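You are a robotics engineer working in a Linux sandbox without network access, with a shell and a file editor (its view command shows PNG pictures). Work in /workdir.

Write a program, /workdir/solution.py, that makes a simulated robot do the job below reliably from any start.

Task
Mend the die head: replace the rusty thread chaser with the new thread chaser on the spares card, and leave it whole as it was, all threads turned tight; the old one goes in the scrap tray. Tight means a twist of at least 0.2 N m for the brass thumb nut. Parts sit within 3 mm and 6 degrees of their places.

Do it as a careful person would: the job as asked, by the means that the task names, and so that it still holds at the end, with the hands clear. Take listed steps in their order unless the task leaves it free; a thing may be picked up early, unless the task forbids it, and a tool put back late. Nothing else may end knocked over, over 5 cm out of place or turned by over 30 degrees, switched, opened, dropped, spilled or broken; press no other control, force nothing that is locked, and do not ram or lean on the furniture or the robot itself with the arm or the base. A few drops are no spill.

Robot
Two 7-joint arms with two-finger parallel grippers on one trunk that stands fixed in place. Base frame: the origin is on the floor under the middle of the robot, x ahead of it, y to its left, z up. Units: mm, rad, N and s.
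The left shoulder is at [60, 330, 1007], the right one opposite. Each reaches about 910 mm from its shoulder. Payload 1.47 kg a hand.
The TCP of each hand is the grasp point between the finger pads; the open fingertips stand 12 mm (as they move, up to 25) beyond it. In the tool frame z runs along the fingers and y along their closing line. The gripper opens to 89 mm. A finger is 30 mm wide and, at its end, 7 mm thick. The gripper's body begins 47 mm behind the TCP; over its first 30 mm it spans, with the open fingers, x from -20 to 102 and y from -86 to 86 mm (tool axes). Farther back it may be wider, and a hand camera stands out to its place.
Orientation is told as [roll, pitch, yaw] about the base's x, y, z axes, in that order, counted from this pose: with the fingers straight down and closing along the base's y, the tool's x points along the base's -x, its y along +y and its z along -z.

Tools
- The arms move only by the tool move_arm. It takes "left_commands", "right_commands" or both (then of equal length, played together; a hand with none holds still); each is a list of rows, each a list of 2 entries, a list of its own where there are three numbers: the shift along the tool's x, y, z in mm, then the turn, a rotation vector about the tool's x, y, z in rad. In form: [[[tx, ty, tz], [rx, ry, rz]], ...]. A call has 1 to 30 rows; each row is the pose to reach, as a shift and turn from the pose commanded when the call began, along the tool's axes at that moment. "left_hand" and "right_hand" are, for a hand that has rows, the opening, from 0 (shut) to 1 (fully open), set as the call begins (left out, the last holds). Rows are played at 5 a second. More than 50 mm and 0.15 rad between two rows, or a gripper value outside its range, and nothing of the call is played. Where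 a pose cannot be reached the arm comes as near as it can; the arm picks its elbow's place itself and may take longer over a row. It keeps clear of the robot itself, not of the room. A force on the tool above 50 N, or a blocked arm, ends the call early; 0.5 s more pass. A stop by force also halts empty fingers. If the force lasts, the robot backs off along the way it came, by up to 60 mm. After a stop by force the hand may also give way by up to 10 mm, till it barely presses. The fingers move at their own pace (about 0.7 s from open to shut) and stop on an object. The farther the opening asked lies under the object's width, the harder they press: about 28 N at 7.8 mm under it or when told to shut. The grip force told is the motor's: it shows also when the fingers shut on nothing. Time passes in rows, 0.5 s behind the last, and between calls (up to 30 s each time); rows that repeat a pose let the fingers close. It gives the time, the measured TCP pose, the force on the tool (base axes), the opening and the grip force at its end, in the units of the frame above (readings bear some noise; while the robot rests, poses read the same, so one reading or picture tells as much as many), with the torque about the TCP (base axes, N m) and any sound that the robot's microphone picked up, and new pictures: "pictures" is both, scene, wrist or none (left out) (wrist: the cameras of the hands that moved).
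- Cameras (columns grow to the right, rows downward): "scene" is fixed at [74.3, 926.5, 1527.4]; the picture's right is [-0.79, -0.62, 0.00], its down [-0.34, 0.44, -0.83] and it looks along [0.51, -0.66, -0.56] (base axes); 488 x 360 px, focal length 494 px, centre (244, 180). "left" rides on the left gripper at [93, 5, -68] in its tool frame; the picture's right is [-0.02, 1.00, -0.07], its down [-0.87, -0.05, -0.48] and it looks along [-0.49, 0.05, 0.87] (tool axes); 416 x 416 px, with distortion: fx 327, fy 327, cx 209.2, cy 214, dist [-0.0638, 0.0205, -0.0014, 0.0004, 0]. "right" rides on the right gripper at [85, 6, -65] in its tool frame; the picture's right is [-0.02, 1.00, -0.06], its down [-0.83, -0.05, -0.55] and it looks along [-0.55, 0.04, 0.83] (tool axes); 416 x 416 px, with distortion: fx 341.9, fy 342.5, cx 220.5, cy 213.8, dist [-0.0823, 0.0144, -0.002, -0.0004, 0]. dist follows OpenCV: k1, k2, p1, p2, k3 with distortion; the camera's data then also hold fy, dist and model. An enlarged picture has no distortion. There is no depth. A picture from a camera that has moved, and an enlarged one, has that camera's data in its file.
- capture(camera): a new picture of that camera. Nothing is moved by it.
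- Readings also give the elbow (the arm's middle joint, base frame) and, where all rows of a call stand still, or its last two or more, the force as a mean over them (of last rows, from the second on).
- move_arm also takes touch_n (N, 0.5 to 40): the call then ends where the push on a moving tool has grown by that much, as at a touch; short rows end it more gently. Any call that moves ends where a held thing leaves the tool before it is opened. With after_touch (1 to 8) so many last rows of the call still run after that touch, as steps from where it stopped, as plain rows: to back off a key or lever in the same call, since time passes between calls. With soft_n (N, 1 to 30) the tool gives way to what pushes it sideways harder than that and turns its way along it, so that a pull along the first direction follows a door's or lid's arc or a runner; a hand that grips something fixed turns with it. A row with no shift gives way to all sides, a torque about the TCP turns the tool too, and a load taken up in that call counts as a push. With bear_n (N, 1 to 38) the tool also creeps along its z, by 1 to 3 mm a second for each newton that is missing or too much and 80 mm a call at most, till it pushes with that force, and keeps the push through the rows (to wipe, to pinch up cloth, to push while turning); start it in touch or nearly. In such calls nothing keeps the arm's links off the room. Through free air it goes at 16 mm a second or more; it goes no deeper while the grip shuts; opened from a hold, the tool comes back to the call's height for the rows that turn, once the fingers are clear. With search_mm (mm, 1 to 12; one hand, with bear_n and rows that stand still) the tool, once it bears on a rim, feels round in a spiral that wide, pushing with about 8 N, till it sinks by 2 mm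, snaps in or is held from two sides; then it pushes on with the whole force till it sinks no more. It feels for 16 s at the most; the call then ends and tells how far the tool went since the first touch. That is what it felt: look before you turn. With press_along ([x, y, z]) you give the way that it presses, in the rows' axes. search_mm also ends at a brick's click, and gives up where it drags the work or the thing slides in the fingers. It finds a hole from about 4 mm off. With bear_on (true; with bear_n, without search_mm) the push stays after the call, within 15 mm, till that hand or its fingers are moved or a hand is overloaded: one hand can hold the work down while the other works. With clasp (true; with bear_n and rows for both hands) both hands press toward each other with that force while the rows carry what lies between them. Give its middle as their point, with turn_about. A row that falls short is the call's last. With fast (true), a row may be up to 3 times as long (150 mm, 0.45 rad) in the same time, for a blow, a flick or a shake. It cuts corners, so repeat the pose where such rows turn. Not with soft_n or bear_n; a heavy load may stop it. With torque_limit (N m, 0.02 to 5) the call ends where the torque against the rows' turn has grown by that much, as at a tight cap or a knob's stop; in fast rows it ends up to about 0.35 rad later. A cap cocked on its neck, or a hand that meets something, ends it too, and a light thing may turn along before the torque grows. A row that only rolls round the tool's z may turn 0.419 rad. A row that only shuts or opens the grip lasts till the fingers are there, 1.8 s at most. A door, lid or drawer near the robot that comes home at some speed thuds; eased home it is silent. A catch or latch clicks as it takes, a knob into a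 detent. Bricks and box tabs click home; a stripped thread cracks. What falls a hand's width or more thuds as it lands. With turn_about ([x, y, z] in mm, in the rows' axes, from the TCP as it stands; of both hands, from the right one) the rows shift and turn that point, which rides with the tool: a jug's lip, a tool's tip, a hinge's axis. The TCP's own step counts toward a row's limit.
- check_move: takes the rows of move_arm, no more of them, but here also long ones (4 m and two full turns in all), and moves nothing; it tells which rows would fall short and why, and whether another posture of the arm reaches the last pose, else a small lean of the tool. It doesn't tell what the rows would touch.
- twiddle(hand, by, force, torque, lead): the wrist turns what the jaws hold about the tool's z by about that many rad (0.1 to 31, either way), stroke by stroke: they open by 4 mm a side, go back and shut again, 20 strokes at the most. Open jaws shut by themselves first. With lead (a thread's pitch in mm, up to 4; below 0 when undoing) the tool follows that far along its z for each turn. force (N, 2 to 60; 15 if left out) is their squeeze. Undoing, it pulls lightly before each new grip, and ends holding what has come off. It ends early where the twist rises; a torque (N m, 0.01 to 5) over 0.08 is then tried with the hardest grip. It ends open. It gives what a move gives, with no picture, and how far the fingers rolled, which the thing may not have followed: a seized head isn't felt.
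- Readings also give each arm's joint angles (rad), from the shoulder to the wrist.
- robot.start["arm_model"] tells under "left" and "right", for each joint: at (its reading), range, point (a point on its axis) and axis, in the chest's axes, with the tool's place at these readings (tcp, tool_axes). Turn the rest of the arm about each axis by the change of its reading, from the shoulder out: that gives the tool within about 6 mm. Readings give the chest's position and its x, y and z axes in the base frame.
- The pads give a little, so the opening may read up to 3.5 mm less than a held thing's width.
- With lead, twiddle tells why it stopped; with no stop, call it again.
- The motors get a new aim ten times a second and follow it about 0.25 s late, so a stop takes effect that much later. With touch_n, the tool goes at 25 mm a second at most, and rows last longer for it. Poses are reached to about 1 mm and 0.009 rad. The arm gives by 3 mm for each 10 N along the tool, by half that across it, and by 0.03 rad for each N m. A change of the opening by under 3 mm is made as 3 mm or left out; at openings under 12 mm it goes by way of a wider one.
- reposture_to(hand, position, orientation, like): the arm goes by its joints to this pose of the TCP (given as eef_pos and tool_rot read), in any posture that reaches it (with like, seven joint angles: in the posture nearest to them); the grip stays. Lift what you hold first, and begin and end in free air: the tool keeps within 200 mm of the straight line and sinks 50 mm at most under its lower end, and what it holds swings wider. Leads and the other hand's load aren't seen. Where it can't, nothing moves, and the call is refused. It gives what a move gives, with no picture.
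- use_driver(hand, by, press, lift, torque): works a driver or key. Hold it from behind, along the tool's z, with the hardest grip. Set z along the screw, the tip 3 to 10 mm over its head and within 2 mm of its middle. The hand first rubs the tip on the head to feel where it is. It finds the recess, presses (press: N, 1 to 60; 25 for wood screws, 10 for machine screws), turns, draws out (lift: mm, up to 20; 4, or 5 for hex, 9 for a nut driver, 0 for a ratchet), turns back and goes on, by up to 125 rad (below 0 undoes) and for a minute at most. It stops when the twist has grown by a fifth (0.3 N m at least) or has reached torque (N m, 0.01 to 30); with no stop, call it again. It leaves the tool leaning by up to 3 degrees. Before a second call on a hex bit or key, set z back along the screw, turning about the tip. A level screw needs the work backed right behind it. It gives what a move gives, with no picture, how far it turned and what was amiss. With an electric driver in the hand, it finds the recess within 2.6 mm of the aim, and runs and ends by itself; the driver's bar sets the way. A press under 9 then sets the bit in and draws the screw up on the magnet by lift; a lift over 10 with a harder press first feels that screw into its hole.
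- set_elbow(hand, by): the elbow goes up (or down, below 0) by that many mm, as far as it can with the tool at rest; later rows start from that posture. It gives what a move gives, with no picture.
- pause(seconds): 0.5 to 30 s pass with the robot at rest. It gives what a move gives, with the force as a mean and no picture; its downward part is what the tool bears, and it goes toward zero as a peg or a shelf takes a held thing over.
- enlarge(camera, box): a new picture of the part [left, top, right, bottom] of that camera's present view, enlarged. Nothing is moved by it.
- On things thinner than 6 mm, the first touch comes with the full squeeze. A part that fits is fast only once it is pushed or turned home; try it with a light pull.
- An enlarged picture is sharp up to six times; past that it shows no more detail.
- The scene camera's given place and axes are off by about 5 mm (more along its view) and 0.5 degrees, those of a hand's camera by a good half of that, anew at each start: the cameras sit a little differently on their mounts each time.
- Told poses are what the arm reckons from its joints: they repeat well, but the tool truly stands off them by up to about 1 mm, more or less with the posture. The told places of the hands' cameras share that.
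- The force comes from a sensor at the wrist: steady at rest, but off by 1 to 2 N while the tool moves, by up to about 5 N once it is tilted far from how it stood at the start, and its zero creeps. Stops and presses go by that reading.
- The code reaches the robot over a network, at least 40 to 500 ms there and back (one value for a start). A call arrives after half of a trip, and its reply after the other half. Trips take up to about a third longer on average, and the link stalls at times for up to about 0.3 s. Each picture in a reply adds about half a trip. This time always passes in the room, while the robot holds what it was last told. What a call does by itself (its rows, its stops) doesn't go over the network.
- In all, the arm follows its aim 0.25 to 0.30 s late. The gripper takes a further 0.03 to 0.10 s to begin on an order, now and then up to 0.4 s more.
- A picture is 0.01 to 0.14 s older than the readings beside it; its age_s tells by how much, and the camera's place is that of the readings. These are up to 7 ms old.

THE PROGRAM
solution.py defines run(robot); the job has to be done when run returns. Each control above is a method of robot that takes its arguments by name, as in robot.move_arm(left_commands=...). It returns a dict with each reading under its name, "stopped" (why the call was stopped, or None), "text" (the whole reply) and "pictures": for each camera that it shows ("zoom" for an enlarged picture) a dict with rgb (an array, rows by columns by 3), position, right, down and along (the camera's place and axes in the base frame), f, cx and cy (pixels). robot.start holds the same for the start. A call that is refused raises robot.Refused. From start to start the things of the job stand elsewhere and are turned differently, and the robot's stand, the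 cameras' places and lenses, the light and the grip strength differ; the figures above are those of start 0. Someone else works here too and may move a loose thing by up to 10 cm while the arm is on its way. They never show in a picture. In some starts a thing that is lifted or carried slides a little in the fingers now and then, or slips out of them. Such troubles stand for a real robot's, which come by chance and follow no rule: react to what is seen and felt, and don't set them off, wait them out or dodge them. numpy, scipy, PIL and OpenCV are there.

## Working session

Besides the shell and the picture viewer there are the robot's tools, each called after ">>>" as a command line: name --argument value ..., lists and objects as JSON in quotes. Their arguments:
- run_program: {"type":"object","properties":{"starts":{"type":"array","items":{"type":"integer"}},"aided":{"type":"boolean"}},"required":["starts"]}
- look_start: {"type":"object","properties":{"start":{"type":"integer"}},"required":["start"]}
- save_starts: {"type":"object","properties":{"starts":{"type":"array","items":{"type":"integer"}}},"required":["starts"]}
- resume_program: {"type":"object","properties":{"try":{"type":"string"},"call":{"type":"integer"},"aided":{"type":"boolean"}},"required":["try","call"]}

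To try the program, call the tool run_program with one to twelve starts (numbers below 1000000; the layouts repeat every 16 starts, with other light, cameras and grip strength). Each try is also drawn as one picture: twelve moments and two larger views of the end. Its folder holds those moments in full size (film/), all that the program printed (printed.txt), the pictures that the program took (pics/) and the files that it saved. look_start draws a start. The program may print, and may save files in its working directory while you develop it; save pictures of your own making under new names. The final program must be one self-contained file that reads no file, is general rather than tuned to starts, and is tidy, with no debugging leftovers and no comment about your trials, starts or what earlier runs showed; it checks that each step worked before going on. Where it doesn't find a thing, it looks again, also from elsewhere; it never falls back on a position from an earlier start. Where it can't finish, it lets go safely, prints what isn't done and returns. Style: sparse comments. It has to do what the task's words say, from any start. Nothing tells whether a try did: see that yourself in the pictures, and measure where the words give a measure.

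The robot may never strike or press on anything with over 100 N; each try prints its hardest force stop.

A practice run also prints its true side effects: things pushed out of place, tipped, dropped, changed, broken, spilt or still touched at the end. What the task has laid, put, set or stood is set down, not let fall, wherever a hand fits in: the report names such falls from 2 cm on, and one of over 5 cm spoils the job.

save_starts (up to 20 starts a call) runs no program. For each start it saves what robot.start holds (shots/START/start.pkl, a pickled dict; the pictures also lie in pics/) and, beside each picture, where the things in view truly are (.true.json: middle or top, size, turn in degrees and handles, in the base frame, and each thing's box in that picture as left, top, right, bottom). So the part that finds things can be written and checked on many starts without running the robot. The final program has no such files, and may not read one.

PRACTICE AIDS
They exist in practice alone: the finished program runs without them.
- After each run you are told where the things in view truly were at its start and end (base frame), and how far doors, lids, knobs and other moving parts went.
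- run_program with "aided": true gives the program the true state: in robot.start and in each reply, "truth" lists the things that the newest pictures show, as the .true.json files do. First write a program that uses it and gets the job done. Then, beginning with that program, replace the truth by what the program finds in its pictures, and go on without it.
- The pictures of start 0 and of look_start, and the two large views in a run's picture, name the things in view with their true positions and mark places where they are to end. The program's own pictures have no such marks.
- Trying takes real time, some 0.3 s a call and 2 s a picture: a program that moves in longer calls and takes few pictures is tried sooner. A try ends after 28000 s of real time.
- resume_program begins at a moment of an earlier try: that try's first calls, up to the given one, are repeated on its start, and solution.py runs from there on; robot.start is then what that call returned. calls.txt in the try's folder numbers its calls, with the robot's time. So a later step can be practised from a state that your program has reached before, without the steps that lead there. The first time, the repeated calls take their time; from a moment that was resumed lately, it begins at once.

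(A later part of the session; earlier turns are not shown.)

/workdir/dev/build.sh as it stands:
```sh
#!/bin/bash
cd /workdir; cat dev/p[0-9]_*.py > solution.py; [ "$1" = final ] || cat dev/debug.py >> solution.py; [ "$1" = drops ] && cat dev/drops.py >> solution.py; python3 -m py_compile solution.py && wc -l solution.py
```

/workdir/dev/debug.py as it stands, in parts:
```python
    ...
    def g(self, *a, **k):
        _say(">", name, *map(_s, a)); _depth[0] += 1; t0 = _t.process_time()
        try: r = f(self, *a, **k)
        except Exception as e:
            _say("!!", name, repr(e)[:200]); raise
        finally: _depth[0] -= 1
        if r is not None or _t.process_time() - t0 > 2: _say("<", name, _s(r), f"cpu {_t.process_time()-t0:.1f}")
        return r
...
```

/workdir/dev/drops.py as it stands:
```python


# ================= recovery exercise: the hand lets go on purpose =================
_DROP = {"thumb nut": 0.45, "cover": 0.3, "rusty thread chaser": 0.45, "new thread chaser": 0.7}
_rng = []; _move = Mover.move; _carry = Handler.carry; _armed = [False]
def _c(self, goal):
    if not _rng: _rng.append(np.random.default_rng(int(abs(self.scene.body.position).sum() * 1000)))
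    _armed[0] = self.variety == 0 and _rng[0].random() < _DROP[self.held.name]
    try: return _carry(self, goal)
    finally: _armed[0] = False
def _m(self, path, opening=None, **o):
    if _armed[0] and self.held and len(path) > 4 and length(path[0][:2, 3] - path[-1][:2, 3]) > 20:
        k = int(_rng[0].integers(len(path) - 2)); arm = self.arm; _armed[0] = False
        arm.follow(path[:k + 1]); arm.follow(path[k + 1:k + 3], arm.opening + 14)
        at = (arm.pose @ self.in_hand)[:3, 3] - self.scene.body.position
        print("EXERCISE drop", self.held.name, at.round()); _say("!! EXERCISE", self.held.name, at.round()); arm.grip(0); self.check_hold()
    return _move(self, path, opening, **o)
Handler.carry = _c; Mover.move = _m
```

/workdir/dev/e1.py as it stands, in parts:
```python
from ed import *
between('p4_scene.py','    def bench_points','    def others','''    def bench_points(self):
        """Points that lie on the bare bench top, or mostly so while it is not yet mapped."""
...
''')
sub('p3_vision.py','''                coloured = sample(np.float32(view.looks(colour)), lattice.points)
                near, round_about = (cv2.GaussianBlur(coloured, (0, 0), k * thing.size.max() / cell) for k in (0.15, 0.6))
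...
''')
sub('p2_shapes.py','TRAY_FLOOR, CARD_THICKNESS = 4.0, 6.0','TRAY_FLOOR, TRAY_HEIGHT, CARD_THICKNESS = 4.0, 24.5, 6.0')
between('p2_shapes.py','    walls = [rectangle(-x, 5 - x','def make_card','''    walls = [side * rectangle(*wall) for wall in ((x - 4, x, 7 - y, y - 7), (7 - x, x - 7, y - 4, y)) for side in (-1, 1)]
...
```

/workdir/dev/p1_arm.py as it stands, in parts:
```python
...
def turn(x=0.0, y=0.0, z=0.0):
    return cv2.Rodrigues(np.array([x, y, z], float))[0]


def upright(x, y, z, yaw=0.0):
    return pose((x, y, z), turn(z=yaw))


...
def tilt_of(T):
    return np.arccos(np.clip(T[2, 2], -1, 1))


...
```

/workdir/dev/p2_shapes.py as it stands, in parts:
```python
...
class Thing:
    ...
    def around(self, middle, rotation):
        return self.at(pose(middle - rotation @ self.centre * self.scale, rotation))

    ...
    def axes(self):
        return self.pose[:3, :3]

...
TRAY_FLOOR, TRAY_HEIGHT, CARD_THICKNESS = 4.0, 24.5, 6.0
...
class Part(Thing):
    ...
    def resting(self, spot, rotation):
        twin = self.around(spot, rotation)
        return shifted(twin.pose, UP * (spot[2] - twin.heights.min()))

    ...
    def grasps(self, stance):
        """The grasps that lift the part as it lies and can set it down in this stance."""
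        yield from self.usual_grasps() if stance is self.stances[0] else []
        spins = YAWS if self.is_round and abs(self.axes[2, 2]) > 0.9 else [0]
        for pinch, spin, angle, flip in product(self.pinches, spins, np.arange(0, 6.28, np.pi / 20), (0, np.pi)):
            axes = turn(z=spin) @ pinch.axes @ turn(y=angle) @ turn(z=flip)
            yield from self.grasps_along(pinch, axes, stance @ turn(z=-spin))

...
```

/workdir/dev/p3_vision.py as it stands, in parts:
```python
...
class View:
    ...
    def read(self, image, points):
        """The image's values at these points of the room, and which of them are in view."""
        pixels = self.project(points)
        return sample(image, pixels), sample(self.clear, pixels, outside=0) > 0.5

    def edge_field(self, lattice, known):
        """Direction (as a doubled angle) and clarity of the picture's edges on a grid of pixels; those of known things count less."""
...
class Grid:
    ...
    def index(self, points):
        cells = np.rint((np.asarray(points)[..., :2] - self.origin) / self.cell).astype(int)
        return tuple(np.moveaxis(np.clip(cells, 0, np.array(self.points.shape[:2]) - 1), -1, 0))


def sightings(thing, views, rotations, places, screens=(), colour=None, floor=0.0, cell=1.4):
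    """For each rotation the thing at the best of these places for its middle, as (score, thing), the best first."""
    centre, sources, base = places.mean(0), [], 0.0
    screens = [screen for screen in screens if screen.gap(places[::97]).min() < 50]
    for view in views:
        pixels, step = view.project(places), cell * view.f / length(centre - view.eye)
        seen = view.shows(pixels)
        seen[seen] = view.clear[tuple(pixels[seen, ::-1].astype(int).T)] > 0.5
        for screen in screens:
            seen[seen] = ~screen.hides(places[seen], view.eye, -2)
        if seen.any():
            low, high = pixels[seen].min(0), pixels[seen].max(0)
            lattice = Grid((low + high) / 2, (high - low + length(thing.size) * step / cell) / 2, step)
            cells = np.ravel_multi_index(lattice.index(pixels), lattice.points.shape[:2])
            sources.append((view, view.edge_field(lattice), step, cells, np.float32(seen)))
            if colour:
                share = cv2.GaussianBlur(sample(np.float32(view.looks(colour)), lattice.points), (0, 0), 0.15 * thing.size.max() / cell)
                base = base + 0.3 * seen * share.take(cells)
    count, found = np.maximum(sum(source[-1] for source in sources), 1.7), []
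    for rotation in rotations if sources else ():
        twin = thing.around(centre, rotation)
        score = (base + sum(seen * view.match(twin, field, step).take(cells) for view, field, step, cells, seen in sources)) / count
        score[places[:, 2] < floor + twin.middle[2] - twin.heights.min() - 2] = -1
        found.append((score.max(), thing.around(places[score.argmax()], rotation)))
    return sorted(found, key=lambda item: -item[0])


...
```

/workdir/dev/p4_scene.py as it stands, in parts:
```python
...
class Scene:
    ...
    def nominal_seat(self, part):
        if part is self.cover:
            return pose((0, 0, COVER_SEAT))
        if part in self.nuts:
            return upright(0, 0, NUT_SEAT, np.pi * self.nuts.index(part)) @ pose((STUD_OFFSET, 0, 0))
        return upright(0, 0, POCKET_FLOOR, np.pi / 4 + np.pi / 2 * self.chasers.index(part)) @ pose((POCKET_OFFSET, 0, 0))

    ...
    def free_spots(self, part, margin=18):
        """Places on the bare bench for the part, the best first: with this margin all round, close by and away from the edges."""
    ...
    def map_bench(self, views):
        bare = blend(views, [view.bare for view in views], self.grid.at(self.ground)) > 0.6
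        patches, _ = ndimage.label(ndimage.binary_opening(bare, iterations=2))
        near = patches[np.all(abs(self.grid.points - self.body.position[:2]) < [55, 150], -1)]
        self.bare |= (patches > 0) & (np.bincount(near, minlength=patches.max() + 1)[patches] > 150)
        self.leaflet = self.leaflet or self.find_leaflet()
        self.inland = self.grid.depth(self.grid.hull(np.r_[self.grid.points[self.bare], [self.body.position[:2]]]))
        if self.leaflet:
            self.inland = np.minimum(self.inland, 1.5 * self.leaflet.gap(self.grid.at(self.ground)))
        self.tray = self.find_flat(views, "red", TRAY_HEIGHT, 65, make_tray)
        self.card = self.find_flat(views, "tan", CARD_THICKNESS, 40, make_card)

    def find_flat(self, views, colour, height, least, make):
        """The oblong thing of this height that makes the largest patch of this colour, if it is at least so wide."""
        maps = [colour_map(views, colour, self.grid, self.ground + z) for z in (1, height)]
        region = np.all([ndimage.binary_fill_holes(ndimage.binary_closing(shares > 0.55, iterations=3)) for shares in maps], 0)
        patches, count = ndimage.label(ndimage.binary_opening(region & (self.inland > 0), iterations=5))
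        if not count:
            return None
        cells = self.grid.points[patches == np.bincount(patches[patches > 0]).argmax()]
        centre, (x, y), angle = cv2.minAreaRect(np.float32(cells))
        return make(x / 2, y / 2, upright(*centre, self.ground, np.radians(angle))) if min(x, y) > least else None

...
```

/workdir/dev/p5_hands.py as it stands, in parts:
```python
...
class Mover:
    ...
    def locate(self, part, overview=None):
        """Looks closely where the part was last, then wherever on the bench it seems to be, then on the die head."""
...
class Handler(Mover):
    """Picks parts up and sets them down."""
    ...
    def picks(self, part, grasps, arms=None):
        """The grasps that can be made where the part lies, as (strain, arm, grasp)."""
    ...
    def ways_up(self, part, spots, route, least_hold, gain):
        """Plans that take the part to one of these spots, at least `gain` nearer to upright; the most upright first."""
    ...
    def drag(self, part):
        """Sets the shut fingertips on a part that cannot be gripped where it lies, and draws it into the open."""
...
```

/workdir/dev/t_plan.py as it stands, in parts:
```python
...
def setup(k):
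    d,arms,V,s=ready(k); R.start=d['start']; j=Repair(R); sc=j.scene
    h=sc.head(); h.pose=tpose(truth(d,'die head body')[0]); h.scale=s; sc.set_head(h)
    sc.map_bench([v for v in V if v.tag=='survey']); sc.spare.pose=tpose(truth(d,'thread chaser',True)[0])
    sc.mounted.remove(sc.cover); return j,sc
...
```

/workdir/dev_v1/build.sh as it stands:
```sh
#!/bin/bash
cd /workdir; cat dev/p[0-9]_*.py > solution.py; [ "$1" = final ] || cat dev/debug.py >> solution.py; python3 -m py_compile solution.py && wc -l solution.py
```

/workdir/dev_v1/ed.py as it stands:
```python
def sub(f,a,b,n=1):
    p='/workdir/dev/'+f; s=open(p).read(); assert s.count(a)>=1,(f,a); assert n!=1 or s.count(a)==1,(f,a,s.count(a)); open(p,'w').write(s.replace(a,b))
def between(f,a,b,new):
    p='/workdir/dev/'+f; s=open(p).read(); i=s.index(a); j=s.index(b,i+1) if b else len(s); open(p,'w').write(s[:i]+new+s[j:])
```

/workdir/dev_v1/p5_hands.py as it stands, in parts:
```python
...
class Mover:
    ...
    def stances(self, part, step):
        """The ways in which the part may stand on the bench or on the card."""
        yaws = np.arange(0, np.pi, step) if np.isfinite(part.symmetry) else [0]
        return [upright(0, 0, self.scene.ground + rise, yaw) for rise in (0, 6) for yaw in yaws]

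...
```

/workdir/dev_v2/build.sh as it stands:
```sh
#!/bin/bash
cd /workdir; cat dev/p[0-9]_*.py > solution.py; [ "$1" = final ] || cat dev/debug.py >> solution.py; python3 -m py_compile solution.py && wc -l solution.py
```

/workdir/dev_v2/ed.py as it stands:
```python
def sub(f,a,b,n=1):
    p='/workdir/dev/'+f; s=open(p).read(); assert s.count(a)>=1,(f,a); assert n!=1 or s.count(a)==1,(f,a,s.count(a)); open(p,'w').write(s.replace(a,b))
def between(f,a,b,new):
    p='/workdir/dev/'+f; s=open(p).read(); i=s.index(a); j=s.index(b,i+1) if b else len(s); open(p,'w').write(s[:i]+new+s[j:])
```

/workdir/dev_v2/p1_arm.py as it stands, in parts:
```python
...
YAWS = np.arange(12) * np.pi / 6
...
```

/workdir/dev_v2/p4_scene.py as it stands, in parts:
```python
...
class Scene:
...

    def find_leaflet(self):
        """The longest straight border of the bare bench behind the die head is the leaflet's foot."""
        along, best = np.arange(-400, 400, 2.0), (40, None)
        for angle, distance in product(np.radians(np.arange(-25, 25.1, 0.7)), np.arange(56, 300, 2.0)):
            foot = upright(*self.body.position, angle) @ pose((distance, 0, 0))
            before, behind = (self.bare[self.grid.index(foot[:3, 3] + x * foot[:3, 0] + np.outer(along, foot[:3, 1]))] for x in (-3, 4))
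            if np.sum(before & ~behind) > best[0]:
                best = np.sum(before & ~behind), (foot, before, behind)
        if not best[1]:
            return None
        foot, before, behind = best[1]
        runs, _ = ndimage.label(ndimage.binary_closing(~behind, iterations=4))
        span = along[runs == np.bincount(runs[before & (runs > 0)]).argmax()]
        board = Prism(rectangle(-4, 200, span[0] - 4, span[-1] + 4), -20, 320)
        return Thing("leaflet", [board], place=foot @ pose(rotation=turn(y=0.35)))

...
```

```bash
cd /workdir/dev && cat lib.py t_a.py t_find.py t_plan.py show.py; ls ../runs | tail -30
```

```text
import sys,glob,os
sys.path.insert(0,'/workdir/dev')
for f in sorted(glob.glob('/workdir/dev/p[0-9]_*.py')):
    exec(compile(open(f).read(),f,'exec'))
from data import load
from mont import mont
np.set_printoptions(precision=2,suppress=True,linewidth=200)
class FakeArm:
    def __init__(s,side): s.side=side; s.mount=np.zeros(6)
def views_of(d):
    arms={s:FakeArm(s) for s in('left','right')}
    out=[]
    for n,a in arms.items():
        st=d['start']; T=pose(st[n+'_eef_pos'],Rotation.from_euler('xyz',st[n+'_tool_rot']).as_matrix()@FINGERS_DOWN)
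        a.bracket=inverse(T)@camera_pose(st['pictures'][n])
    for s in d['shots']:
        a=arms[s['side']]; a.pose=s['T']; a.opening=s['w']
        v=View(s['pic'],a,Grid((640,truth(d,'die head body')[0]['centre'][1]),(85,250),6).at(740)); v.tag=s['tag']; v.w=s['w']; v.T=s['T']; out.append(v)
    return arms,out
def draw(v,things,screens=None,z=2,box=None,gamma=0.6):
    im=(255*(v.rgb/255.)**gamma).astype(np.uint8)[:,:,::-1]
    im=cv2.resize(im,None,fx=z,fy=z,interpolation=cv2.INTER_CUBIC)
    for t in things:
        sc=[] if t is v.fingers else [*[x for x in things if x is not v.fingers],v.fingers] if screens is None else screens
        m,n,w,s=v.measure(t,sc,0.8)
        for p,ww,ss in zip(v.project(m),w,s):
            c=(0,255,0) if abs(ww)<0.35 and ss>0.3 else (0,0,255)
            cv2.circle(im,tuple(int(x) for x in np.round(((p+0.5)*z-0.5)*16)),12,c,-1,cv2.LINE_AA,4)
    if box is not None: im=im[box[1]*z:box[3]*z,box[0]*z:box[2]*z]
    return im

def truth(d,name,low=False):
    ts=[t for t in d['things'] if t['name']==name]
    if low: ts=sorted(ts,key=lambda t:t['foot_top_z'][0])[:1]
    return ts
def tpose(t): return upright(t['centre'][0],t['centre'][1],t['foot_top_z'][0],np.radians(t['yaw']))

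import pickle
def ready(k):
    M=pickle.load(open('/workdir/dev/mounts.pkl','rb'))
    d=load(k); arms,V=views_of(d)
    for n,a in arms.items():
        a.mount=M[k][n]
    return d,arms,V,M[k]['s']/1.003
_cache={}
def recorded(run,n):
    if run not in _cache: _cache.clear(); _cache[run]=pickle.load(open(f'/workdir/runs/{run}/views.pkl','rb'))
    r=_cache[run][n]; a=FakeArm(r['side']); a.bracket,a.mount,a.opening=r['bracket'],r['mount'],r['w']
    T=r['told']; p=dict(rgb=cv2.imdecode(r['rgb'],1),position=T[:3,3],right=T[:3,0],down=T[:3,1],along=T[:3,2],f=r['f'],cx=r['centre'][0]+.5,cy=r['centre'][1]+.5)
    sc=Scene()
    for t,P in zip([sc.body]+sc.parts,r['poses']): t.pose=P; t.scale=r['scale']
    if 'flat' in r:
        t,c,l=r['flat']
        if t: sc.tray=make_tray(*t[1][:2]/2,t[3])
        if c: sc.card=make_card(*c[1][:2]/2,c[3])
        if l: sc.leaflet=Thing('leaflet',[Prism(l[2][:4,:2],-20,320)],place=l[3])
        for t,c in zip(sc.parts,r['colours']): t.colour=c
    v=View(p,a,sc.bench_points()); v.scene=sc; v.held=None if r['held'] is None else sc.parts[r['held']]; v.in_hand=r['in_hand']; v.n=n
    if v.held: v.held.pose=v.tool@v.in_hand
    return v
from lib import *
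for k in range(16):
    d,arms,V,s=ready(k)
    sc=Scene(); b=truth(d,'die head body')[0]; h=sc.head(); h.pose=tpose(b); h.scale=s; sc.set_head(h)
    sc.map_bench([v for v in V if v.tag=='survey'])
    out=[]
    for t,n in((sc.card,'spares card'),(sc.tray,'scrap tray')):
        c=truth(d,n)[0]
        out+= [None] if t is None else [(t.position[:2]-c['centre'][:2]).round(),(np.sort(t.size[:2])-np.sort(c['size'][:2])).round(),round((np.degrees(heading(t.pose))-c['yaw']+45)%90-45)]
    print(k,*out)
from lib import *
import time
ims=[]
for k in map(int,sys.argv[1:]):
    d,arms,V,s=ready(k); b=tpose(truth(d,'die head body')[0]); S=V[:6]
    t0=time.time(); sc=Scene(); ok=sc.find_head([V[i] for i in (1,2,4,5)]); t1=time.time()
    out=[k,ok,(sc.body.position-b[:3,3]),round(np.degrees(wrap(2*(heading(sc.body.pose)-heading(b)))/2),1),round(sc.body.scale-s,3)]
    sc.map_bench(S); t2=time.time()
    t=truth(d,'thread chaser',True)[0]; P=tpose(t)@pose((2.4,0,0))
    L=sc.likely_places(sc.spare,S); t3=time.time()
    out+=['cand',np.round([length(p-t['centre']) for p in L])]
    ok=sc.discover(sc.spare,V[-2:],L[0]+[15,-10,0]); t4=time.time()
    if ok: E=inverse(P)@sc.spare.pose; out+=[E[:3,3],rotvec(E[:3,:3]),round(sc.proof(sc.spare,V[-2:]),2)]
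    out+=['tray',(sc.tray.position-truth(d,'scrap tray')[0]['centre'])[:2],sc.tray.size[:2].round()]
    print(*out,np.round([t1-t0,t2-t1,t3-t2,t4-t3]),flush=True)
from lib import *
import pickle,time
class R: pass
def setup(k):
    d,arms,V,s=ready(k); R.start=d['start']; j=Repair(R); sc=j.scene
    h=sc.head(); h.pose=tpose(truth(d,'die head body')[0]); h.scale=s; sc.set_head(h)
    sc.map_bench([v for v in V if v.tag=='survey']); sc.spare.pose=tpose(truth(d,'thread chaser',True)[0])
    sc.mounted.remove(sc.cover); return j,sc
class Done(Exception): pass
if __name__=='__main__':
  rng=np.random.default_rng(int(sys.argv[1]))
  for k in map(int,sys.argv[3:]):
    j,sc=setup(k)
    for n in range(int(sys.argv[2])):
        part=[sc.nuts[0],sc.spare][n%2]; old=part.pose
        while True:
            st=rng.integers(len(part.stances)); spot=np.r_[sc.body.position[:2]+rng.uniform(-130,130,2),sc.ground]
            part.pose=part.resting(spot,turn(z=rng.uniform(0,6.28))@part.stances[st])
            g=min(t.gap(part.world(part.rims)).min() for t in sc.others(part))
            if 0<g and sc.inland[sc.grid.index(spot)]>10 and (g<4 or n%4<2): break
        steps=[]; t0=time.time(); first=part.pose
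        def pick(p,plan):
            a=plan.arm; steps.append(f"{a.side[0]} w{plan.grasp.width:.0f} h{plan.grasp.hold:.1f} t{length(a.split(p.pose@plan.grasp.tool)[0]):.1f}>{length(a.split(plan.goal@plan.grasp.tool)[0]):.1f} ->{tilt_of(plan.goal):.1f}"); p.pose=plan.goal; raise Done
        def drag(p): raise Trouble
        j.pick=pick; j.drag=drag
        if part is sc.spare:
            seat=sc.seat(sc.chasers[0]); keep=[(t,t.pose) for t in (sc.cover,*sc.nuts,sc.chasers[0])]
            for t,_ in keep: t.pose=None
            route=lambda twin:j.plan(twin,j.picks(twin,twin.usual_grasps()),lambda s:[seat])
        else: route=sc.is_aside; keep=[]
        for _ in range(4):
            if route(part): break
            try: j.restand(part,route)
            except Done: pass
            except Trouble: steps.append('FAIL'); break
        print(k,part.name[-6:],'st',st,(first[:2,3]).round(),'gap',round(g),steps,f'{time.time()-t0:.0f}s',flush=True)
        part.pose=old
        for t,P in keep: t.pose=P
from lib import *
# show.py cols zoom run:n,n,n ...   (suffix r = raw)
ims=[]
for a in sys.argv[3:]:
    run,ns=a.split(':')
    for n in ns.split(','):
        v=recorded(run,int(n.rstrip('r'))); im=draw(v,[] if n.endswith('r') else v.scene.others()+[v.fingers],z=2,gamma=0.75)
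        cv2.putText(im,f'{run}:{n}',(5,28),0,1,(0,255,255),2); ims.append(im)
mont(ims,'/workdir/pics/m.png',int(sys.argv[1]),float(sys.argv[2])/2)
016_start9
017_start12
017_start13
017_start14
017_start15
018_start0
019_start1
019_start2
019_start3
019_start4
019_start5
019_start6
019_start7
019_start8
020_start8
021_start8
022_start2
022_start6
022_start7
022_start8
023_start10
023_start7
023_start8
023_start9
024_start11
024_start12
024_start13
024_start14
024_start15
024_start9
```

```bash
cd /workdir/dev && export OMP_NUM_THREADS=1 && python3 - <<'E'
from ed import *
s=open('/workdir/runs/024_start9/solution.py').read()
i=s.index('    def find_leaflet'); j=s.index('    def find_flat')
sub('p4_scene.py','    def find_flat',s[i:j]+'    def find_flat')
sub('p3_vision.py','view.edge_field(lattice)','view.edge_field(lattice, screens)')
E
(python3 t_find.py 0 1 2 3 4 5 6 7 > /tmp/f1.txt 2>&1 &) ; python3 t_a.py; python3 t_find.py 8 9 10 11 12 13 14 15; sleep 5; cat /tmp/f1.txt
```

```text
0 [0. 0.] [1. 1.] -1 [ 1. -1.] [-4. -2.] 0
1 [ 1. -2.] [2. 1.] 0 [1. 0.] [-4. -1.] -1
2 [0. 1.] [2. 0.] -4 [2. 0.] [-2. -3.] -1
3 [2. 0.] [ 3. -1.] 1 [-0.  2.] [-4. -3.] 0
4 [ 1. -1.] [1. 1.] 0 [1. 1.] [-6. -4.] -1
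5 [-2. -1.] [1. 0.] 0 [3. 0.] [-4. -2.] 0
6 [0. 1.] [2. 2.] -1 [1. 1.] [-5. -5.] 0
7 [ 0. -0.] [3. 1.] 0 [3. 1.] [-4. -3.] 1
8 [1. 0.] [2. 2.] 0 [1. 1.] [-3. -2.] 1
9 [-0.  0.] [1. 1.] 0 [-1.  2.] [-4. -4.] 3
10 [ 0. -1.] [1. 1.] -1 [2. 0.] [-5. -3.] 0
11 [-1. -1.] [1. 1.] -1 [0. 0.] [-4. -3.] 0
12 [-0.  0.] [2. 2.] 1 [ 2. -0.] [-4. -1.] 0
13 [-0.  1.] [-0.  0.] -1 [2. 1.] [-7. -6.] 0
14 [-2. -0.] [-1. -1.] -3 [-0.  1.] [-6. -2.] 0
15 [-0.  1.] [-1.  0.] -1 [ 0. -0.] [-5. -3.] 0
8 True [-0.02 -0.26  0.83] -0.1 -0.0 cand [  5. 175.  97. 104. 172.] [0.42 0.1  1.35] [-0.   -0.    0.01] 0.85 tray [0.35 0.81] [ 95. 113.] [ 5.  1. 16.  9.]
9 True [ 0.02 -0.13 -0.57] -0.0 -0.001 cand [  5. 144. 103. 124. 122.] [-0.14  0.22 -0.32] [-0.   -0.   -0.01] 0.85 tray [-1.26  2.03] [115.  93.] [ 4.  2. 19.  9.]
10 True [ 1.   -0.14 -0.94] 0.1 0.003 cand [  3. 182. 185. 264. 390.] [-0.42  1.45 -0.24] [ 0.  0. -0.] 0.93 tray [2.76 0.94] [ 90. 111.] [ 9.  1. 18.  8.]
11 True [ 1.44 -0.52 -0.67] -0.0 0.009 cand [  1. 274. 106. 130. 245.] [ 0.38 -0.45 -0.39] [ 0.  0. -0.] 0.89 tray [1.3  0.62] [115.  88.] [ 3.  1. 17.  8.]
12 True [ 0.54 -0.63  0.86] 0.1 0.001 cand [  1. 242. 232. 443. 229.] [-1.12  0.05  1.17] [ 0.   -0.   -0.01] 0.84 tray [ 1.71 -0.18] [ 88. 119.] [ 6.  1. 19.  8.]
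13 True [0.59 0.91 0.45] 0.2 0.002 cand [  1.  90. 216. 133. 333.] [-0.66 -0.52 -0.17] [ 0. -0.  0.] 0.87 tray [1.08 0.78] [111.  87.] [ 2.  1. 15.  8.]
14 True [ 1.68 -0.13 -3.84] 1.2 0.016 cand [  2. 322. 251. 293. 270.] [-0.22 -0.79  0.91] [-0.    0.    0.01] 0.8 tray [3.04 0.51] [109.  92.] [ 7.  1. 18.  8.]
15 True [-1.38 -1.16  1.54] 0.4 -0.005 cand [  1.  55. 340. 344. 108.] [ 0.72 -0.3  -0.28] [-0.   -0.    0.01] 0.85 tray [-0.56 -0.95] [117.  92.] [ 7.  1. 15.  8.]
0 True [ 0.53 -0.31  0.67] 0.4 -0.001 cand [  4. 187. 235. 209. 267.] [-0.2   0.61 -0.7 ] [-0. -0.  0.] 0.81 tray [ 1.01 -0.24] [ 91. 115.] [10.  1. 18. 19.]
1 True [ 2.16 -1.11 -2.4 ] 0.3 0.011 cand [  2. 426. 117. 121. 183.] [-1.61  0.24 -0.15] [0.   0.   0.01] 0.75 tray [2.15 0.53] [118.  97.] [ 7.  1. 18.  9.]
2 True [-0.24  0.6  -0.04] -0.2 -0.0 cand [  1. 285. 263. 173. 377.] [0.38 1.21 0.02] [-0. -0.  0.] 0.85 tray [2.02 0.11] [113.  96.] [ 2.  1. 15.  8.]
3 True [ 0.75  0.97 -0.43] 0.1 0.003 cand [  2. 309. 207. 233. 185.] [-0.5  -0.75  2.29] [ 0. -0. -0.] 0.85 tray [0.24 2.33] [ 93. 114.] [ 8.  1. 14.  8.]
4 True [ 0.22  0.28 -1.14] 0.6 0.01 cand [  5. 140. 189. 402. 155.] [-0.11 -0.82  1.19] [0.   0.   0.01] 0.82 tray [1. 1.] [ 92. 115.] [ 3.  1. 19. 18.]
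5 True [ 3.08 -0.92 -1.33] -0.3 0.013 cand [  2. 356. 350. 252. 322.] [-1.23  0.02 -0.95] [-0.  0.  0.] 0.78 tray [4.08 0.62] [116.  91.] [ 5.  1. 16.  8.]
6 True [-0.76  0.45 -0.08] -0.3 -0.002 cand [  7. 130. 481. 207. 451.] [-0.04 -0.37 -0.46] [ 0. -0. -0.] 0.85 tray [1.16 0.86] [109.  88.] [ 4.  1. 17.  8.]
7 True [1.24 0.39 1.21] 0.3 0.002 cand [  1. 256. 145. 579. 358.] [-0.01 -0.44  0.63] [-0.   -0.    0.01] 0.85 tray [2.06 1.01] [113.  88.] [ 5.  1. 16. 18.]
```

```bash
cd /workdir/dev && export OMP_NUM_THREADS=1 && python3 - <<'E'
from ed import *
sub('p4_scene.py','''"red", TRAY_HEIGHT, 65, make_tray)''','''"red", TRAY_HEIGHT, 65, make_tray, margin=1.5)''')
sub('p4_scene.py','''height, least, make):''','''height, least, make, margin=0.0):''')
sub('p4_scene.py','''        return make(x / 2, y / 2, upright(*centre, self.ground, np.radians(angle))) if min(x, y) > least else None''',
'''        place = upright(*centre, self.ground, np.radians(angle))
        return make(x / 2 + margin, y / 2 + margin, place) if min(x, y) > least else None''')
E
(timeout 560 python3 t_plan.py 1 8 0 2 5 > /tmp/f1.txt 2>&1 &) ; timeout 560 python3 t_plan.py 2 8 11 12 14; sleep 5; cat /tmp/f1.txt
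```

```text
11 mb nut st 3 [627.  98.] gap 27 ['r w15 h3.1 t0.5>1.1 ->1.6', 'l w26 h4.8 t0.5>1.1 ->0.0'] 1s
11 chaser st 0 [587.  -4.] gap 26 [] 0s
11 mb nut st 1 [657. -74.] gap 3 ['r w26 h2.5 t0.1>0.1 ->1.2', 'r w26 h6.0 t0.1>1.1 ->0.0'] 1s
11 chaser st 4 [689.  93.] gap 2 ['l w11 h3.5 t0.0>0.0 ->3.1', 'l w11 h6.0 t0.6>0.9 ->1.6', 'r w11 h2.4 t0.9>0.6 ->0.0'] 1s
11 mb nut st 0 [599.  29.] gap 8 [] 0s
11 chaser st 2 [558. 115.] gap 45 ['l w33 h3.1 t1.1>0.5 ->0.0'] 0s
11 mb nut st 2 [599.  -8.] gap 3 ['l w15 h2.4 t0.3>0.1 ->1.2', 'l w26 h5.9 t0.2>0.9 ->0.0'] 1s
11 chaser st 4 [633. -69.] gap 3 ['r w11 h6.0 t0.0>0.0 ->3.1', 'l w11 h6.0 t0.9>0.6 ->1.6', 'r w11 h6.0 t0.5>1.1 ->0.0'] 1s
12 mb nut st 1 [567. -28.] gap 21 ['r w26 h3.0 t0.1>1.1 ->0.0'] 0s
12 chaser st 1 [753. -21.] gap 10 ['l w11 h6.0 t0.5>0.5 ->1.6', 'r w11 h6.0 t0.9>0.6 ->0.0'] 1s
12 mb nut st 0 [637. 100.] gap 1 [] 0s
12 chaser st 3 [779. -40.] gap 1 ['r w20 h3.1 t0.9>0.6 ->1.6', 'r w11 h6.0 t1.1>0.5 ->0.0'] 0s
12 mb nut st 3 [583. -45.] gap 29 ['r w15 h3.5 t0.0>0.0 ->3.1', 'r w15 h3.5 t0.0>0.0 ->3.1', 'r w15 h3.5 t0.0>0.0 ->3.1', 'r w15 h3.5 t0.0>0.0 ->3.1'] 28s
12 chaser st 1 [600. -54.] gap 46 ['l w11 h5.4 t0.5>1.1 ->0.0'] 0s
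12 mb nut st 0 [724.  12.] gap 1 [] 0s
12 chaser st 3 [760. -67.] gap 2 ['r w20 h4.2 t0.3>0.3 ->1.6', 'r w32 h3.1 t1.1>0.5 ->0.0'] 1s
14 mb nut st 1 [751. -76.] gap 21 ['r w25 h6.0 t0.2>0.2 ->1.2', 'r w25 h6.0 t0.1>1.1 ->0.0'] 1s
14 chaser st 3 [770. -95.] gap 9 ['r w20 h5.5 t0.2>0.2 ->1.6', 'r w32 h2.6 t1.1>0.5 ->0.0'] 0s
14 mb nut st 0 [730. -98.] gap 3 [] 0s
14 chaser st 1 [ 617. -155.] gap 3 ['r w11 h6.0 t0.9>0.6 ->0.0'] 0s
14 mb nut st 2 [ 543. -207.] gap 70 ['r w25 h6.0 t0.0>0.4 ->1.2', 'r w25 h6.0 t0.1>1.1 ->0.0'] 1s
14 chaser st 1 [ 761. -218.] gap 10 ['r w20 h6.0 t0.2>0.2 ->1.6', 'r w11 h6.0 t0.5>1.1 ->0.0'] 1s
14 mb nut st 1 [ 727. -104.] gap 0 ['r w22 h2.5 t0.4>0.4 ->1.2', 'l w25 h4.9 t0.6>0.6 ->0.0'] 1s
14 chaser st 3 [ 774. -150.] gap 1 ['r w20 h5.5 t0.2>0.2 ->1.6', 'r w32 h2.6 t1.1>0.5 ->0.0'] 0s
0 mb nut st 1 [688. -25.] gap 4 ['l w16 h2.4 t0.1>0.1 ->1.2', 'r w27 h5.8 t1.0>0.2 ->0.0'] 1s
0 chaser st 0 [661.  -7.] gap 29 [] 0s
0 mb nut st 3 [754.   7.] gap 1 ['r w16 h3.0 t0.6>0.9 ->1.6', 'r w27 h5.4 t0.5>1.1 ->0.0'] 1s
0 chaser st 4 [745. 140.] gap 3 ['l w12 h6.0 t0.2>0.2 ->3.1', 'l w12 h6.0 t0.6>0.9 ->1.6', 'l w12 h6.0 t0.6>0.9 ->0.0'] 1s
0 mb nut st 2 [699. 187.] gap 21 ['l w27 h6.0 t0.0>0.4 ->1.2', 'l w27 h3.9 t0.2>0.9 ->0.0'] 1s
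0 chaser st 0 [597.  33.] gap 12 ['l w34 h6.0 t0.0>0.0 ->0.0'] 0s
0 mb nut st 3 [751. 154.] gap 1 ['l w16 h3.5 t0.0>0.0 ->3.1', 'l w16 h3.0 t0.6>0.9 ->1.6', 'l w24 h2.2 t0.1>0.6 ->1.2', 'l w27 h6.0 t0.1>1.1 ->0.0'] 4s
0 chaser st 1 [762. 113.] gap 1 ['l w12 h2.3 t1.1>0.5 ->0.0'] 0s
2 mb nut st 2 [711. -33.] gap 4 ['r w28 h3.0 t0.5>1.1 ->0.0'] 0s
2 chaser st 2 [616.   2.] gap 4 ['r w22 h4.0 t1.1>0.5 ->1.6', 'r w12 h6.0 t0.5>1.1 ->0.0'] 0s
2 mb nut st 1 [601. -10.] gap 0 ['r w28 h4.0 t0.1>1.1 ->0.0'] 0s
2 chaser st 3 [559. 126.] gap 3 ['l w35 h3.6 t1.1>0.5 ->0.0'] 0s
2 mb nut st 0 [643.  19.] gap 6 [] 0s
2 chaser st 1 [555.  82.] gap 17 ['l w12 h6.0 t0.9>0.6 ->0.0'] 0s
2 mb nut st 0 [648. 190.] gap 2 [] 0s
2 chaser st 2 [624.   9.] gap 0 ['r w22 h2.2 t0.0>0.0 ->1.6', 'r w35 h2.7 t0.9>0.6 ->0.0'] 1s
5 mb nut st 1 [627.  16.] gap 10 ['l w25 h5.9 t0.2>0.9 ->0.0'] 0s
5 chaser st 1 [634.  78.] gap 1 ['l w20 h3.0 t0.0>0.0 ->1.6', 'l w11 h6.0 t0.9>0.6 ->0.0'] 1s
5 mb nut st 0 [630. -14.] gap 1 ['l w25 h6.0 t0.0>0.0 ->0.0'] 3s
5 chaser st 4 [745. -58.] gap 2 ['FAIL'] 0s
5 mb nut st 2 [618.  39.] gap 14 ['l w25 h3.0 t0.5>1.1 ->0.0'] 0s
5 chaser st 4 [592.  53.] gap 34 ['l w11 h6.0 t0.0>0.0 ->3.1', 'l w11 h6.0 t0.6>0.9 ->1.6', 'l w11 h6.0 t0.5>1.1 ->0.0'] 1s
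5 mb nut st 1 [549. -83.] gap 4 ['l w22 h3.9 t0.4>0.4 ->1.2', 'r w25 h5.5 t0.9>0.3 ->0.0'] 1s
5 chaser st 1 [ 747. -140.] gap 3 ['r w11 h6.0 t0.2>0.2 ->1.6', 'r w11 h6.0 t0.5>1.1 ->0.0'] 1s
```

```bash
cd /workdir/dev && export OMP_NUM_THREADS=1 && cat > t_b.py <<'E'
from t_plan import *
j,sc=setup(12); part=sc.nuts[0]; print(part.scale)
part.pose=part.resting(np.r_[583,-45,sc.ground],part.stances[3])
for it in range(3):
    spots=sc.free_spots(part)+sc.free_spots(part,70)
    print(np.array(spots)[:,:2].round().tolist())
    for st in part.stances:
        G=list(part.grasps(st)); P=list(j.picks(part,G))
        print(round(tilt_of(st),2),len(G),sorted({round(g.hold,1) for g in G}),len(P),sorted({round(p[2].hold,1) for p in P}), [bool(j.plan(part,P,partial(part.placements,s))) for s in spots[:14:3]])
    plan=next(j.ways_up(part,spots,sc.is_aside,2,-0.1)); part.pose=plan.goal; print(plan.goal[:3,3],tilt_of(plan.goal))
E
python3 t_b.py
```

```text
0.9462100347938807
[[692.0, -78.0], [692.0, -114.0], [584.0, -36.0], [694.0, -150.0], [642.0, -230.0], [578.0, 80.0], [726.0, -66.0], [738.0, -216.0], [772.0, -226.0], [722.0, -108.0], [728.0, 258.0], [708.0, -236.0], [728.0, -182.0], [722.0, -144.0]]
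0.0 0 [] 0 [] [False, False, False, False, False]
1.18 0 [] 0 [] [False, False, False, False, False]
1.57 60 [np.float64(2.3), np.float64(2.4), np.float64(2.6), np.float64(3.1)] 51 [np.float64(2.3), np.float64(2.4), np.float64(2.6), np.float64(3.1)] [True, True, True, True, True]
3.14 1608 [np.float64(1.2), np.float64(1.3), np.float64(1.5), np.float64(1.6), np.float64(1.7), np.float64(1.8), np.float64(2.0), np.float64(2.2), np.float64(2.3), np.float64(2.4), np.float64(2.5), np.float64(2.6), np.float64(2.7), np.float64(2.9), np.float64(3.0), np.float64(3.1), np.float64(3.5), np.float64(3.7)] 1758 [np.float64(1.2), np.float64(1.3), np.float64(1.5), np.float64(1.6), np.float64(1.7), np.float64(1.8), np.float64(2.0), np.float64(2.2), np.float64(2.3), np.float64(2.4), np.float64(2.5), np.float64(2.6), np.float64(2.7), np.float64(2.9), np.float64(3.0), np.float64(3.1), np.float64(3.5), np.float64(3.7)] [True, True, True, True, True]
[578.42 -26.33 742.77] 1.5707963267948966
[[692.0, -78.0], [692.0, -114.0], [584.0, -36.0], [694.0, -150.0], [578.0, 80.0], [720.0, 124.0], [620.0, -34.0], [738.0, -216.0], [772.0, -226.0], [722.0, -108.0], [728.0, 258.0], [708.0, -236.0], [728.0, -182.0], [722.0, -144.0]]
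0.0 15 [np.float64(2.3), np.float64(2.4), np.float64(2.5), np.float64(3.0), np.float64(3.9), np.float64(4.0), np.float64(4.4), np.float64(5.3)] 15 [np.float64(2.3), np.float64(2.4), np.float64(2.5), np.float64(3.0), np.float64(3.9), np.float64(4.0), np.float64(4.4), np.float64(5.3)] [True, True, True, True, True]
1.18 0 [] 0 [] [False, False, False, False, False]
1.57 0 [] 0 [] [False, False, False, False, False]
3.14 5 [np.float64(2.3), np.float64(2.4), np.float64(2.6), np.float64(3.1)] 5 [np.float64(2.3), np.float64(2.4), np.float64(2.6), np.float64(3.1)] [True, True, True, True, False]
[692. -78. 730.] 0.0
[[692.0, -78.0], [692.0, -114.0], [694.0, -150.0], [726.0, -66.0], [726.0, -102.0], [692.0, -186.0], [642.0, -230.0], [738.0, -216.0], [722.0, -108.0], [772.0, -226.0], [728.0, -182.0], [708.0, -236.0], [722.0, -144.0], [808.0, -230.0]]
0.0 1848 [np.float64(2.2), np.float64(2.3), np.float64(2.4), np.float64(2.5), np.float64(2.6), np.float64(3.0), np.float64(3.1), np.float64(3.4), np.float64(3.5), np.float64(3.8), np.float64(5.8), np.float64(5.9), 6.0] 989 [np.float64(2.2), np.float64(2.3), np.float64(2.4), np.float64(2.5), np.float64(2.6), np.float64(3.0), np.float64(3.1), np.float64(3.4), np.float64(3.5), np.float64(3.8), np.float64(5.8), np.float64(5.9), 6.0] [True, True, True, True, True]
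1.18 444 [np.float64(0.8), np.float64(2.2), np.float64(2.3), np.float64(2.4), np.float64(2.5), np.float64(3.0), np.float64(3.4), np.float64(3.5), np.float64(4.9), np.float64(5.1), np.float64(5.3), np.float64(5.5), np.float64(5.8), np.float64(5.9), np.float64(6.0)] 172 [np.float64(0.8), np.float64(2.2), np.float64(2.3), np.float64(2.4), np.float64(2.5), np.float64(3.0), np.float64(3.4), np.float64(3.5), np.float64(4.9), np.float64(5.1), np.float64(5.3), np.float64(5.5), np.float64(5.8), np.float64(5.9), np.float64(6.0)] [True, True, True, True, True]
1.57 180 [np.float64(2.3), np.float64(2.4), np.float64(2.5), np.float64(3.0), np.float64(3.9), np.float64(4.0), np.float64(4.4), np.float64(5.3)] 49 [np.float64(2.3), np.float64(2.4), np.float64(2.5), np.float64(3.0), np.float64(3.9), np.float64(4.0), np.float64(4.4), np.float64(5.3)] [True, True, True, True, True]
3.14 0 [] 0 [] [False, False, False, False, False]
[692. -78. 730.] 0.0
```

```bash
cd /workdir/dev && export OMP_NUM_THREADS=1 && python3 - <<'E'
from ed import *
sub('p2_shapes.py','''        spins = YAWS if self.is_round and abs(self.axes[2, 2]) > 0.9 else [0]
''','''        x, y, z = -self.axes[2]
        spins = [0] if not self.is_round else YAWS if abs(z) > 0.9 else [np.arctan2(y, x)]
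''')
sub('p4_scene.py','''        if part in self.nuts:
            twin = twin.around(twin.middle, turn(z=np.arctan2(twin.axes[1, 2], twin.axes[0, 2])) @ turn(y=tilt_of(twin.pose)))
''','')
E
(timeout 560 python3 t_plan.py 3 8 0 2 5 7 9 13 > /tmp/f1.txt 2>&1 &) ; timeout 560 python3 t_plan.py 2 8 11 12 14 1 3 4 >/tmp/f2.txt; sleep 15; cat /tmp/f1.txt /tmp/f2.txt | grep -E "nut st 3|FAIL|Error|[0-9][0-9]s"; wc -l /tmp/f[12].txt
```

```text
0 mb nut st 3 [607. 165.] gap 25 ['l w16 h3.0 t0.6>0.9 ->1.6', 'l w27 h6.0 t0.0>0.4 ->1.2', 'l w27 h5.9 t0.2>0.9 ->0.0'] 2s
2 mb nut st 1 [700.  89.] gap 2 ['FAIL'] 1s
2 mb nut st 3 [554. 120.] gap 3 ['l w16 h3.0 t0.6>0.9 ->1.6', 'l w24 h3.9 t0.0>0.4 ->1.2', 'r w28 h4.0 t0.1>1.1 ->0.0'] 2s
5 mb nut st 3 [753. -43.] gap 3 ['r w15 h2.4 t0.3>0.3 ->3.1', 'l w15 h3.1 t0.5>1.1 ->1.6', 'r w25 h4.0 t0.5>1.1 ->0.0'] 4s
7 mb nut st 3 [748. -38.] gap 21 ['l w15 h2.5 t0.3>0.3 ->3.1', 'l w15 h3.0 t0.6>0.9 ->1.6', 'l w27 h6.0 t0.0>0.4 ->1.2', 'l w27 h3.0 t0.1>1.1 ->0.0'] 6s
13 mb nut st 3 [699. -32.] gap 3 ['r w15 h3.1 t0.5>1.1 ->1.6', 'l w26 h6.0 t0.0>0.4 ->1.2', 'l w26 h4.0 t0.1>1.1 ->0.0'] 1s
11 mb nut st 3 [627.  98.] gap 27 ['l w15 h3.1 t0.5>1.1 ->1.6', 'l w26 h6.0 t0.0>0.4 ->1.2', 'l w26 h6.0 t0.1>1.1 ->0.0'] 1s
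12 mb nut st 3 [583. -45.] gap 29 ['r w15 h3.1 t0.5>1.1 ->1.6', 'r w26 h6.0 t0.0>0.4 ->1.2', 'l w26 h4.9 t0.6>0.6 ->0.0'] 2s
1 mb nut st 2 [636. 131.] gap 4 ['FAIL'] 2s
3 mb nut st 3 [744. 131.] gap 2 ['l w15 h2.2 t0.0>0.0 ->3.1', 'l w15 h3.1 t0.5>1.1 ->1.6', 'l w26 h6.0 t0.0>0.4 ->1.2', 'l w26 h3.0 t0.1>1.1 ->0.0'] 4s
4 mb nut st 3 [664. 117.] gap 16 ['l w15 h3.0 t0.6>0.9 ->1.6', 'l w27 h6.0 t0.0>0.4 ->1.2', 'l w27 h3.0 t0.1>1.1 ->0.0'] 2s
  48 /tmp/f1.txt
  48 /tmp/f2.txt
  96 total
```

```bash
cd /workdir/dev && cat >> drops.py <<'E'
_restand = Handler.restand; _dragged = []
def _r(self, part, route):
    if part not in self.scene.mounted and part is not self.scene.cover and not _dragged and self.variety > 0:
        _dragged.append(1); before = part.middle
        self.drag(part); self.locate(part); print("EXERCISE drag", part.name, (part.middle - before).round())
        return
    return _restand(self, part, route)
Handler.restand = _r
E
./build.sh drops; cp -r /workdir/dev /workdir/dev_v3
```

```text
1882 solution.py
```

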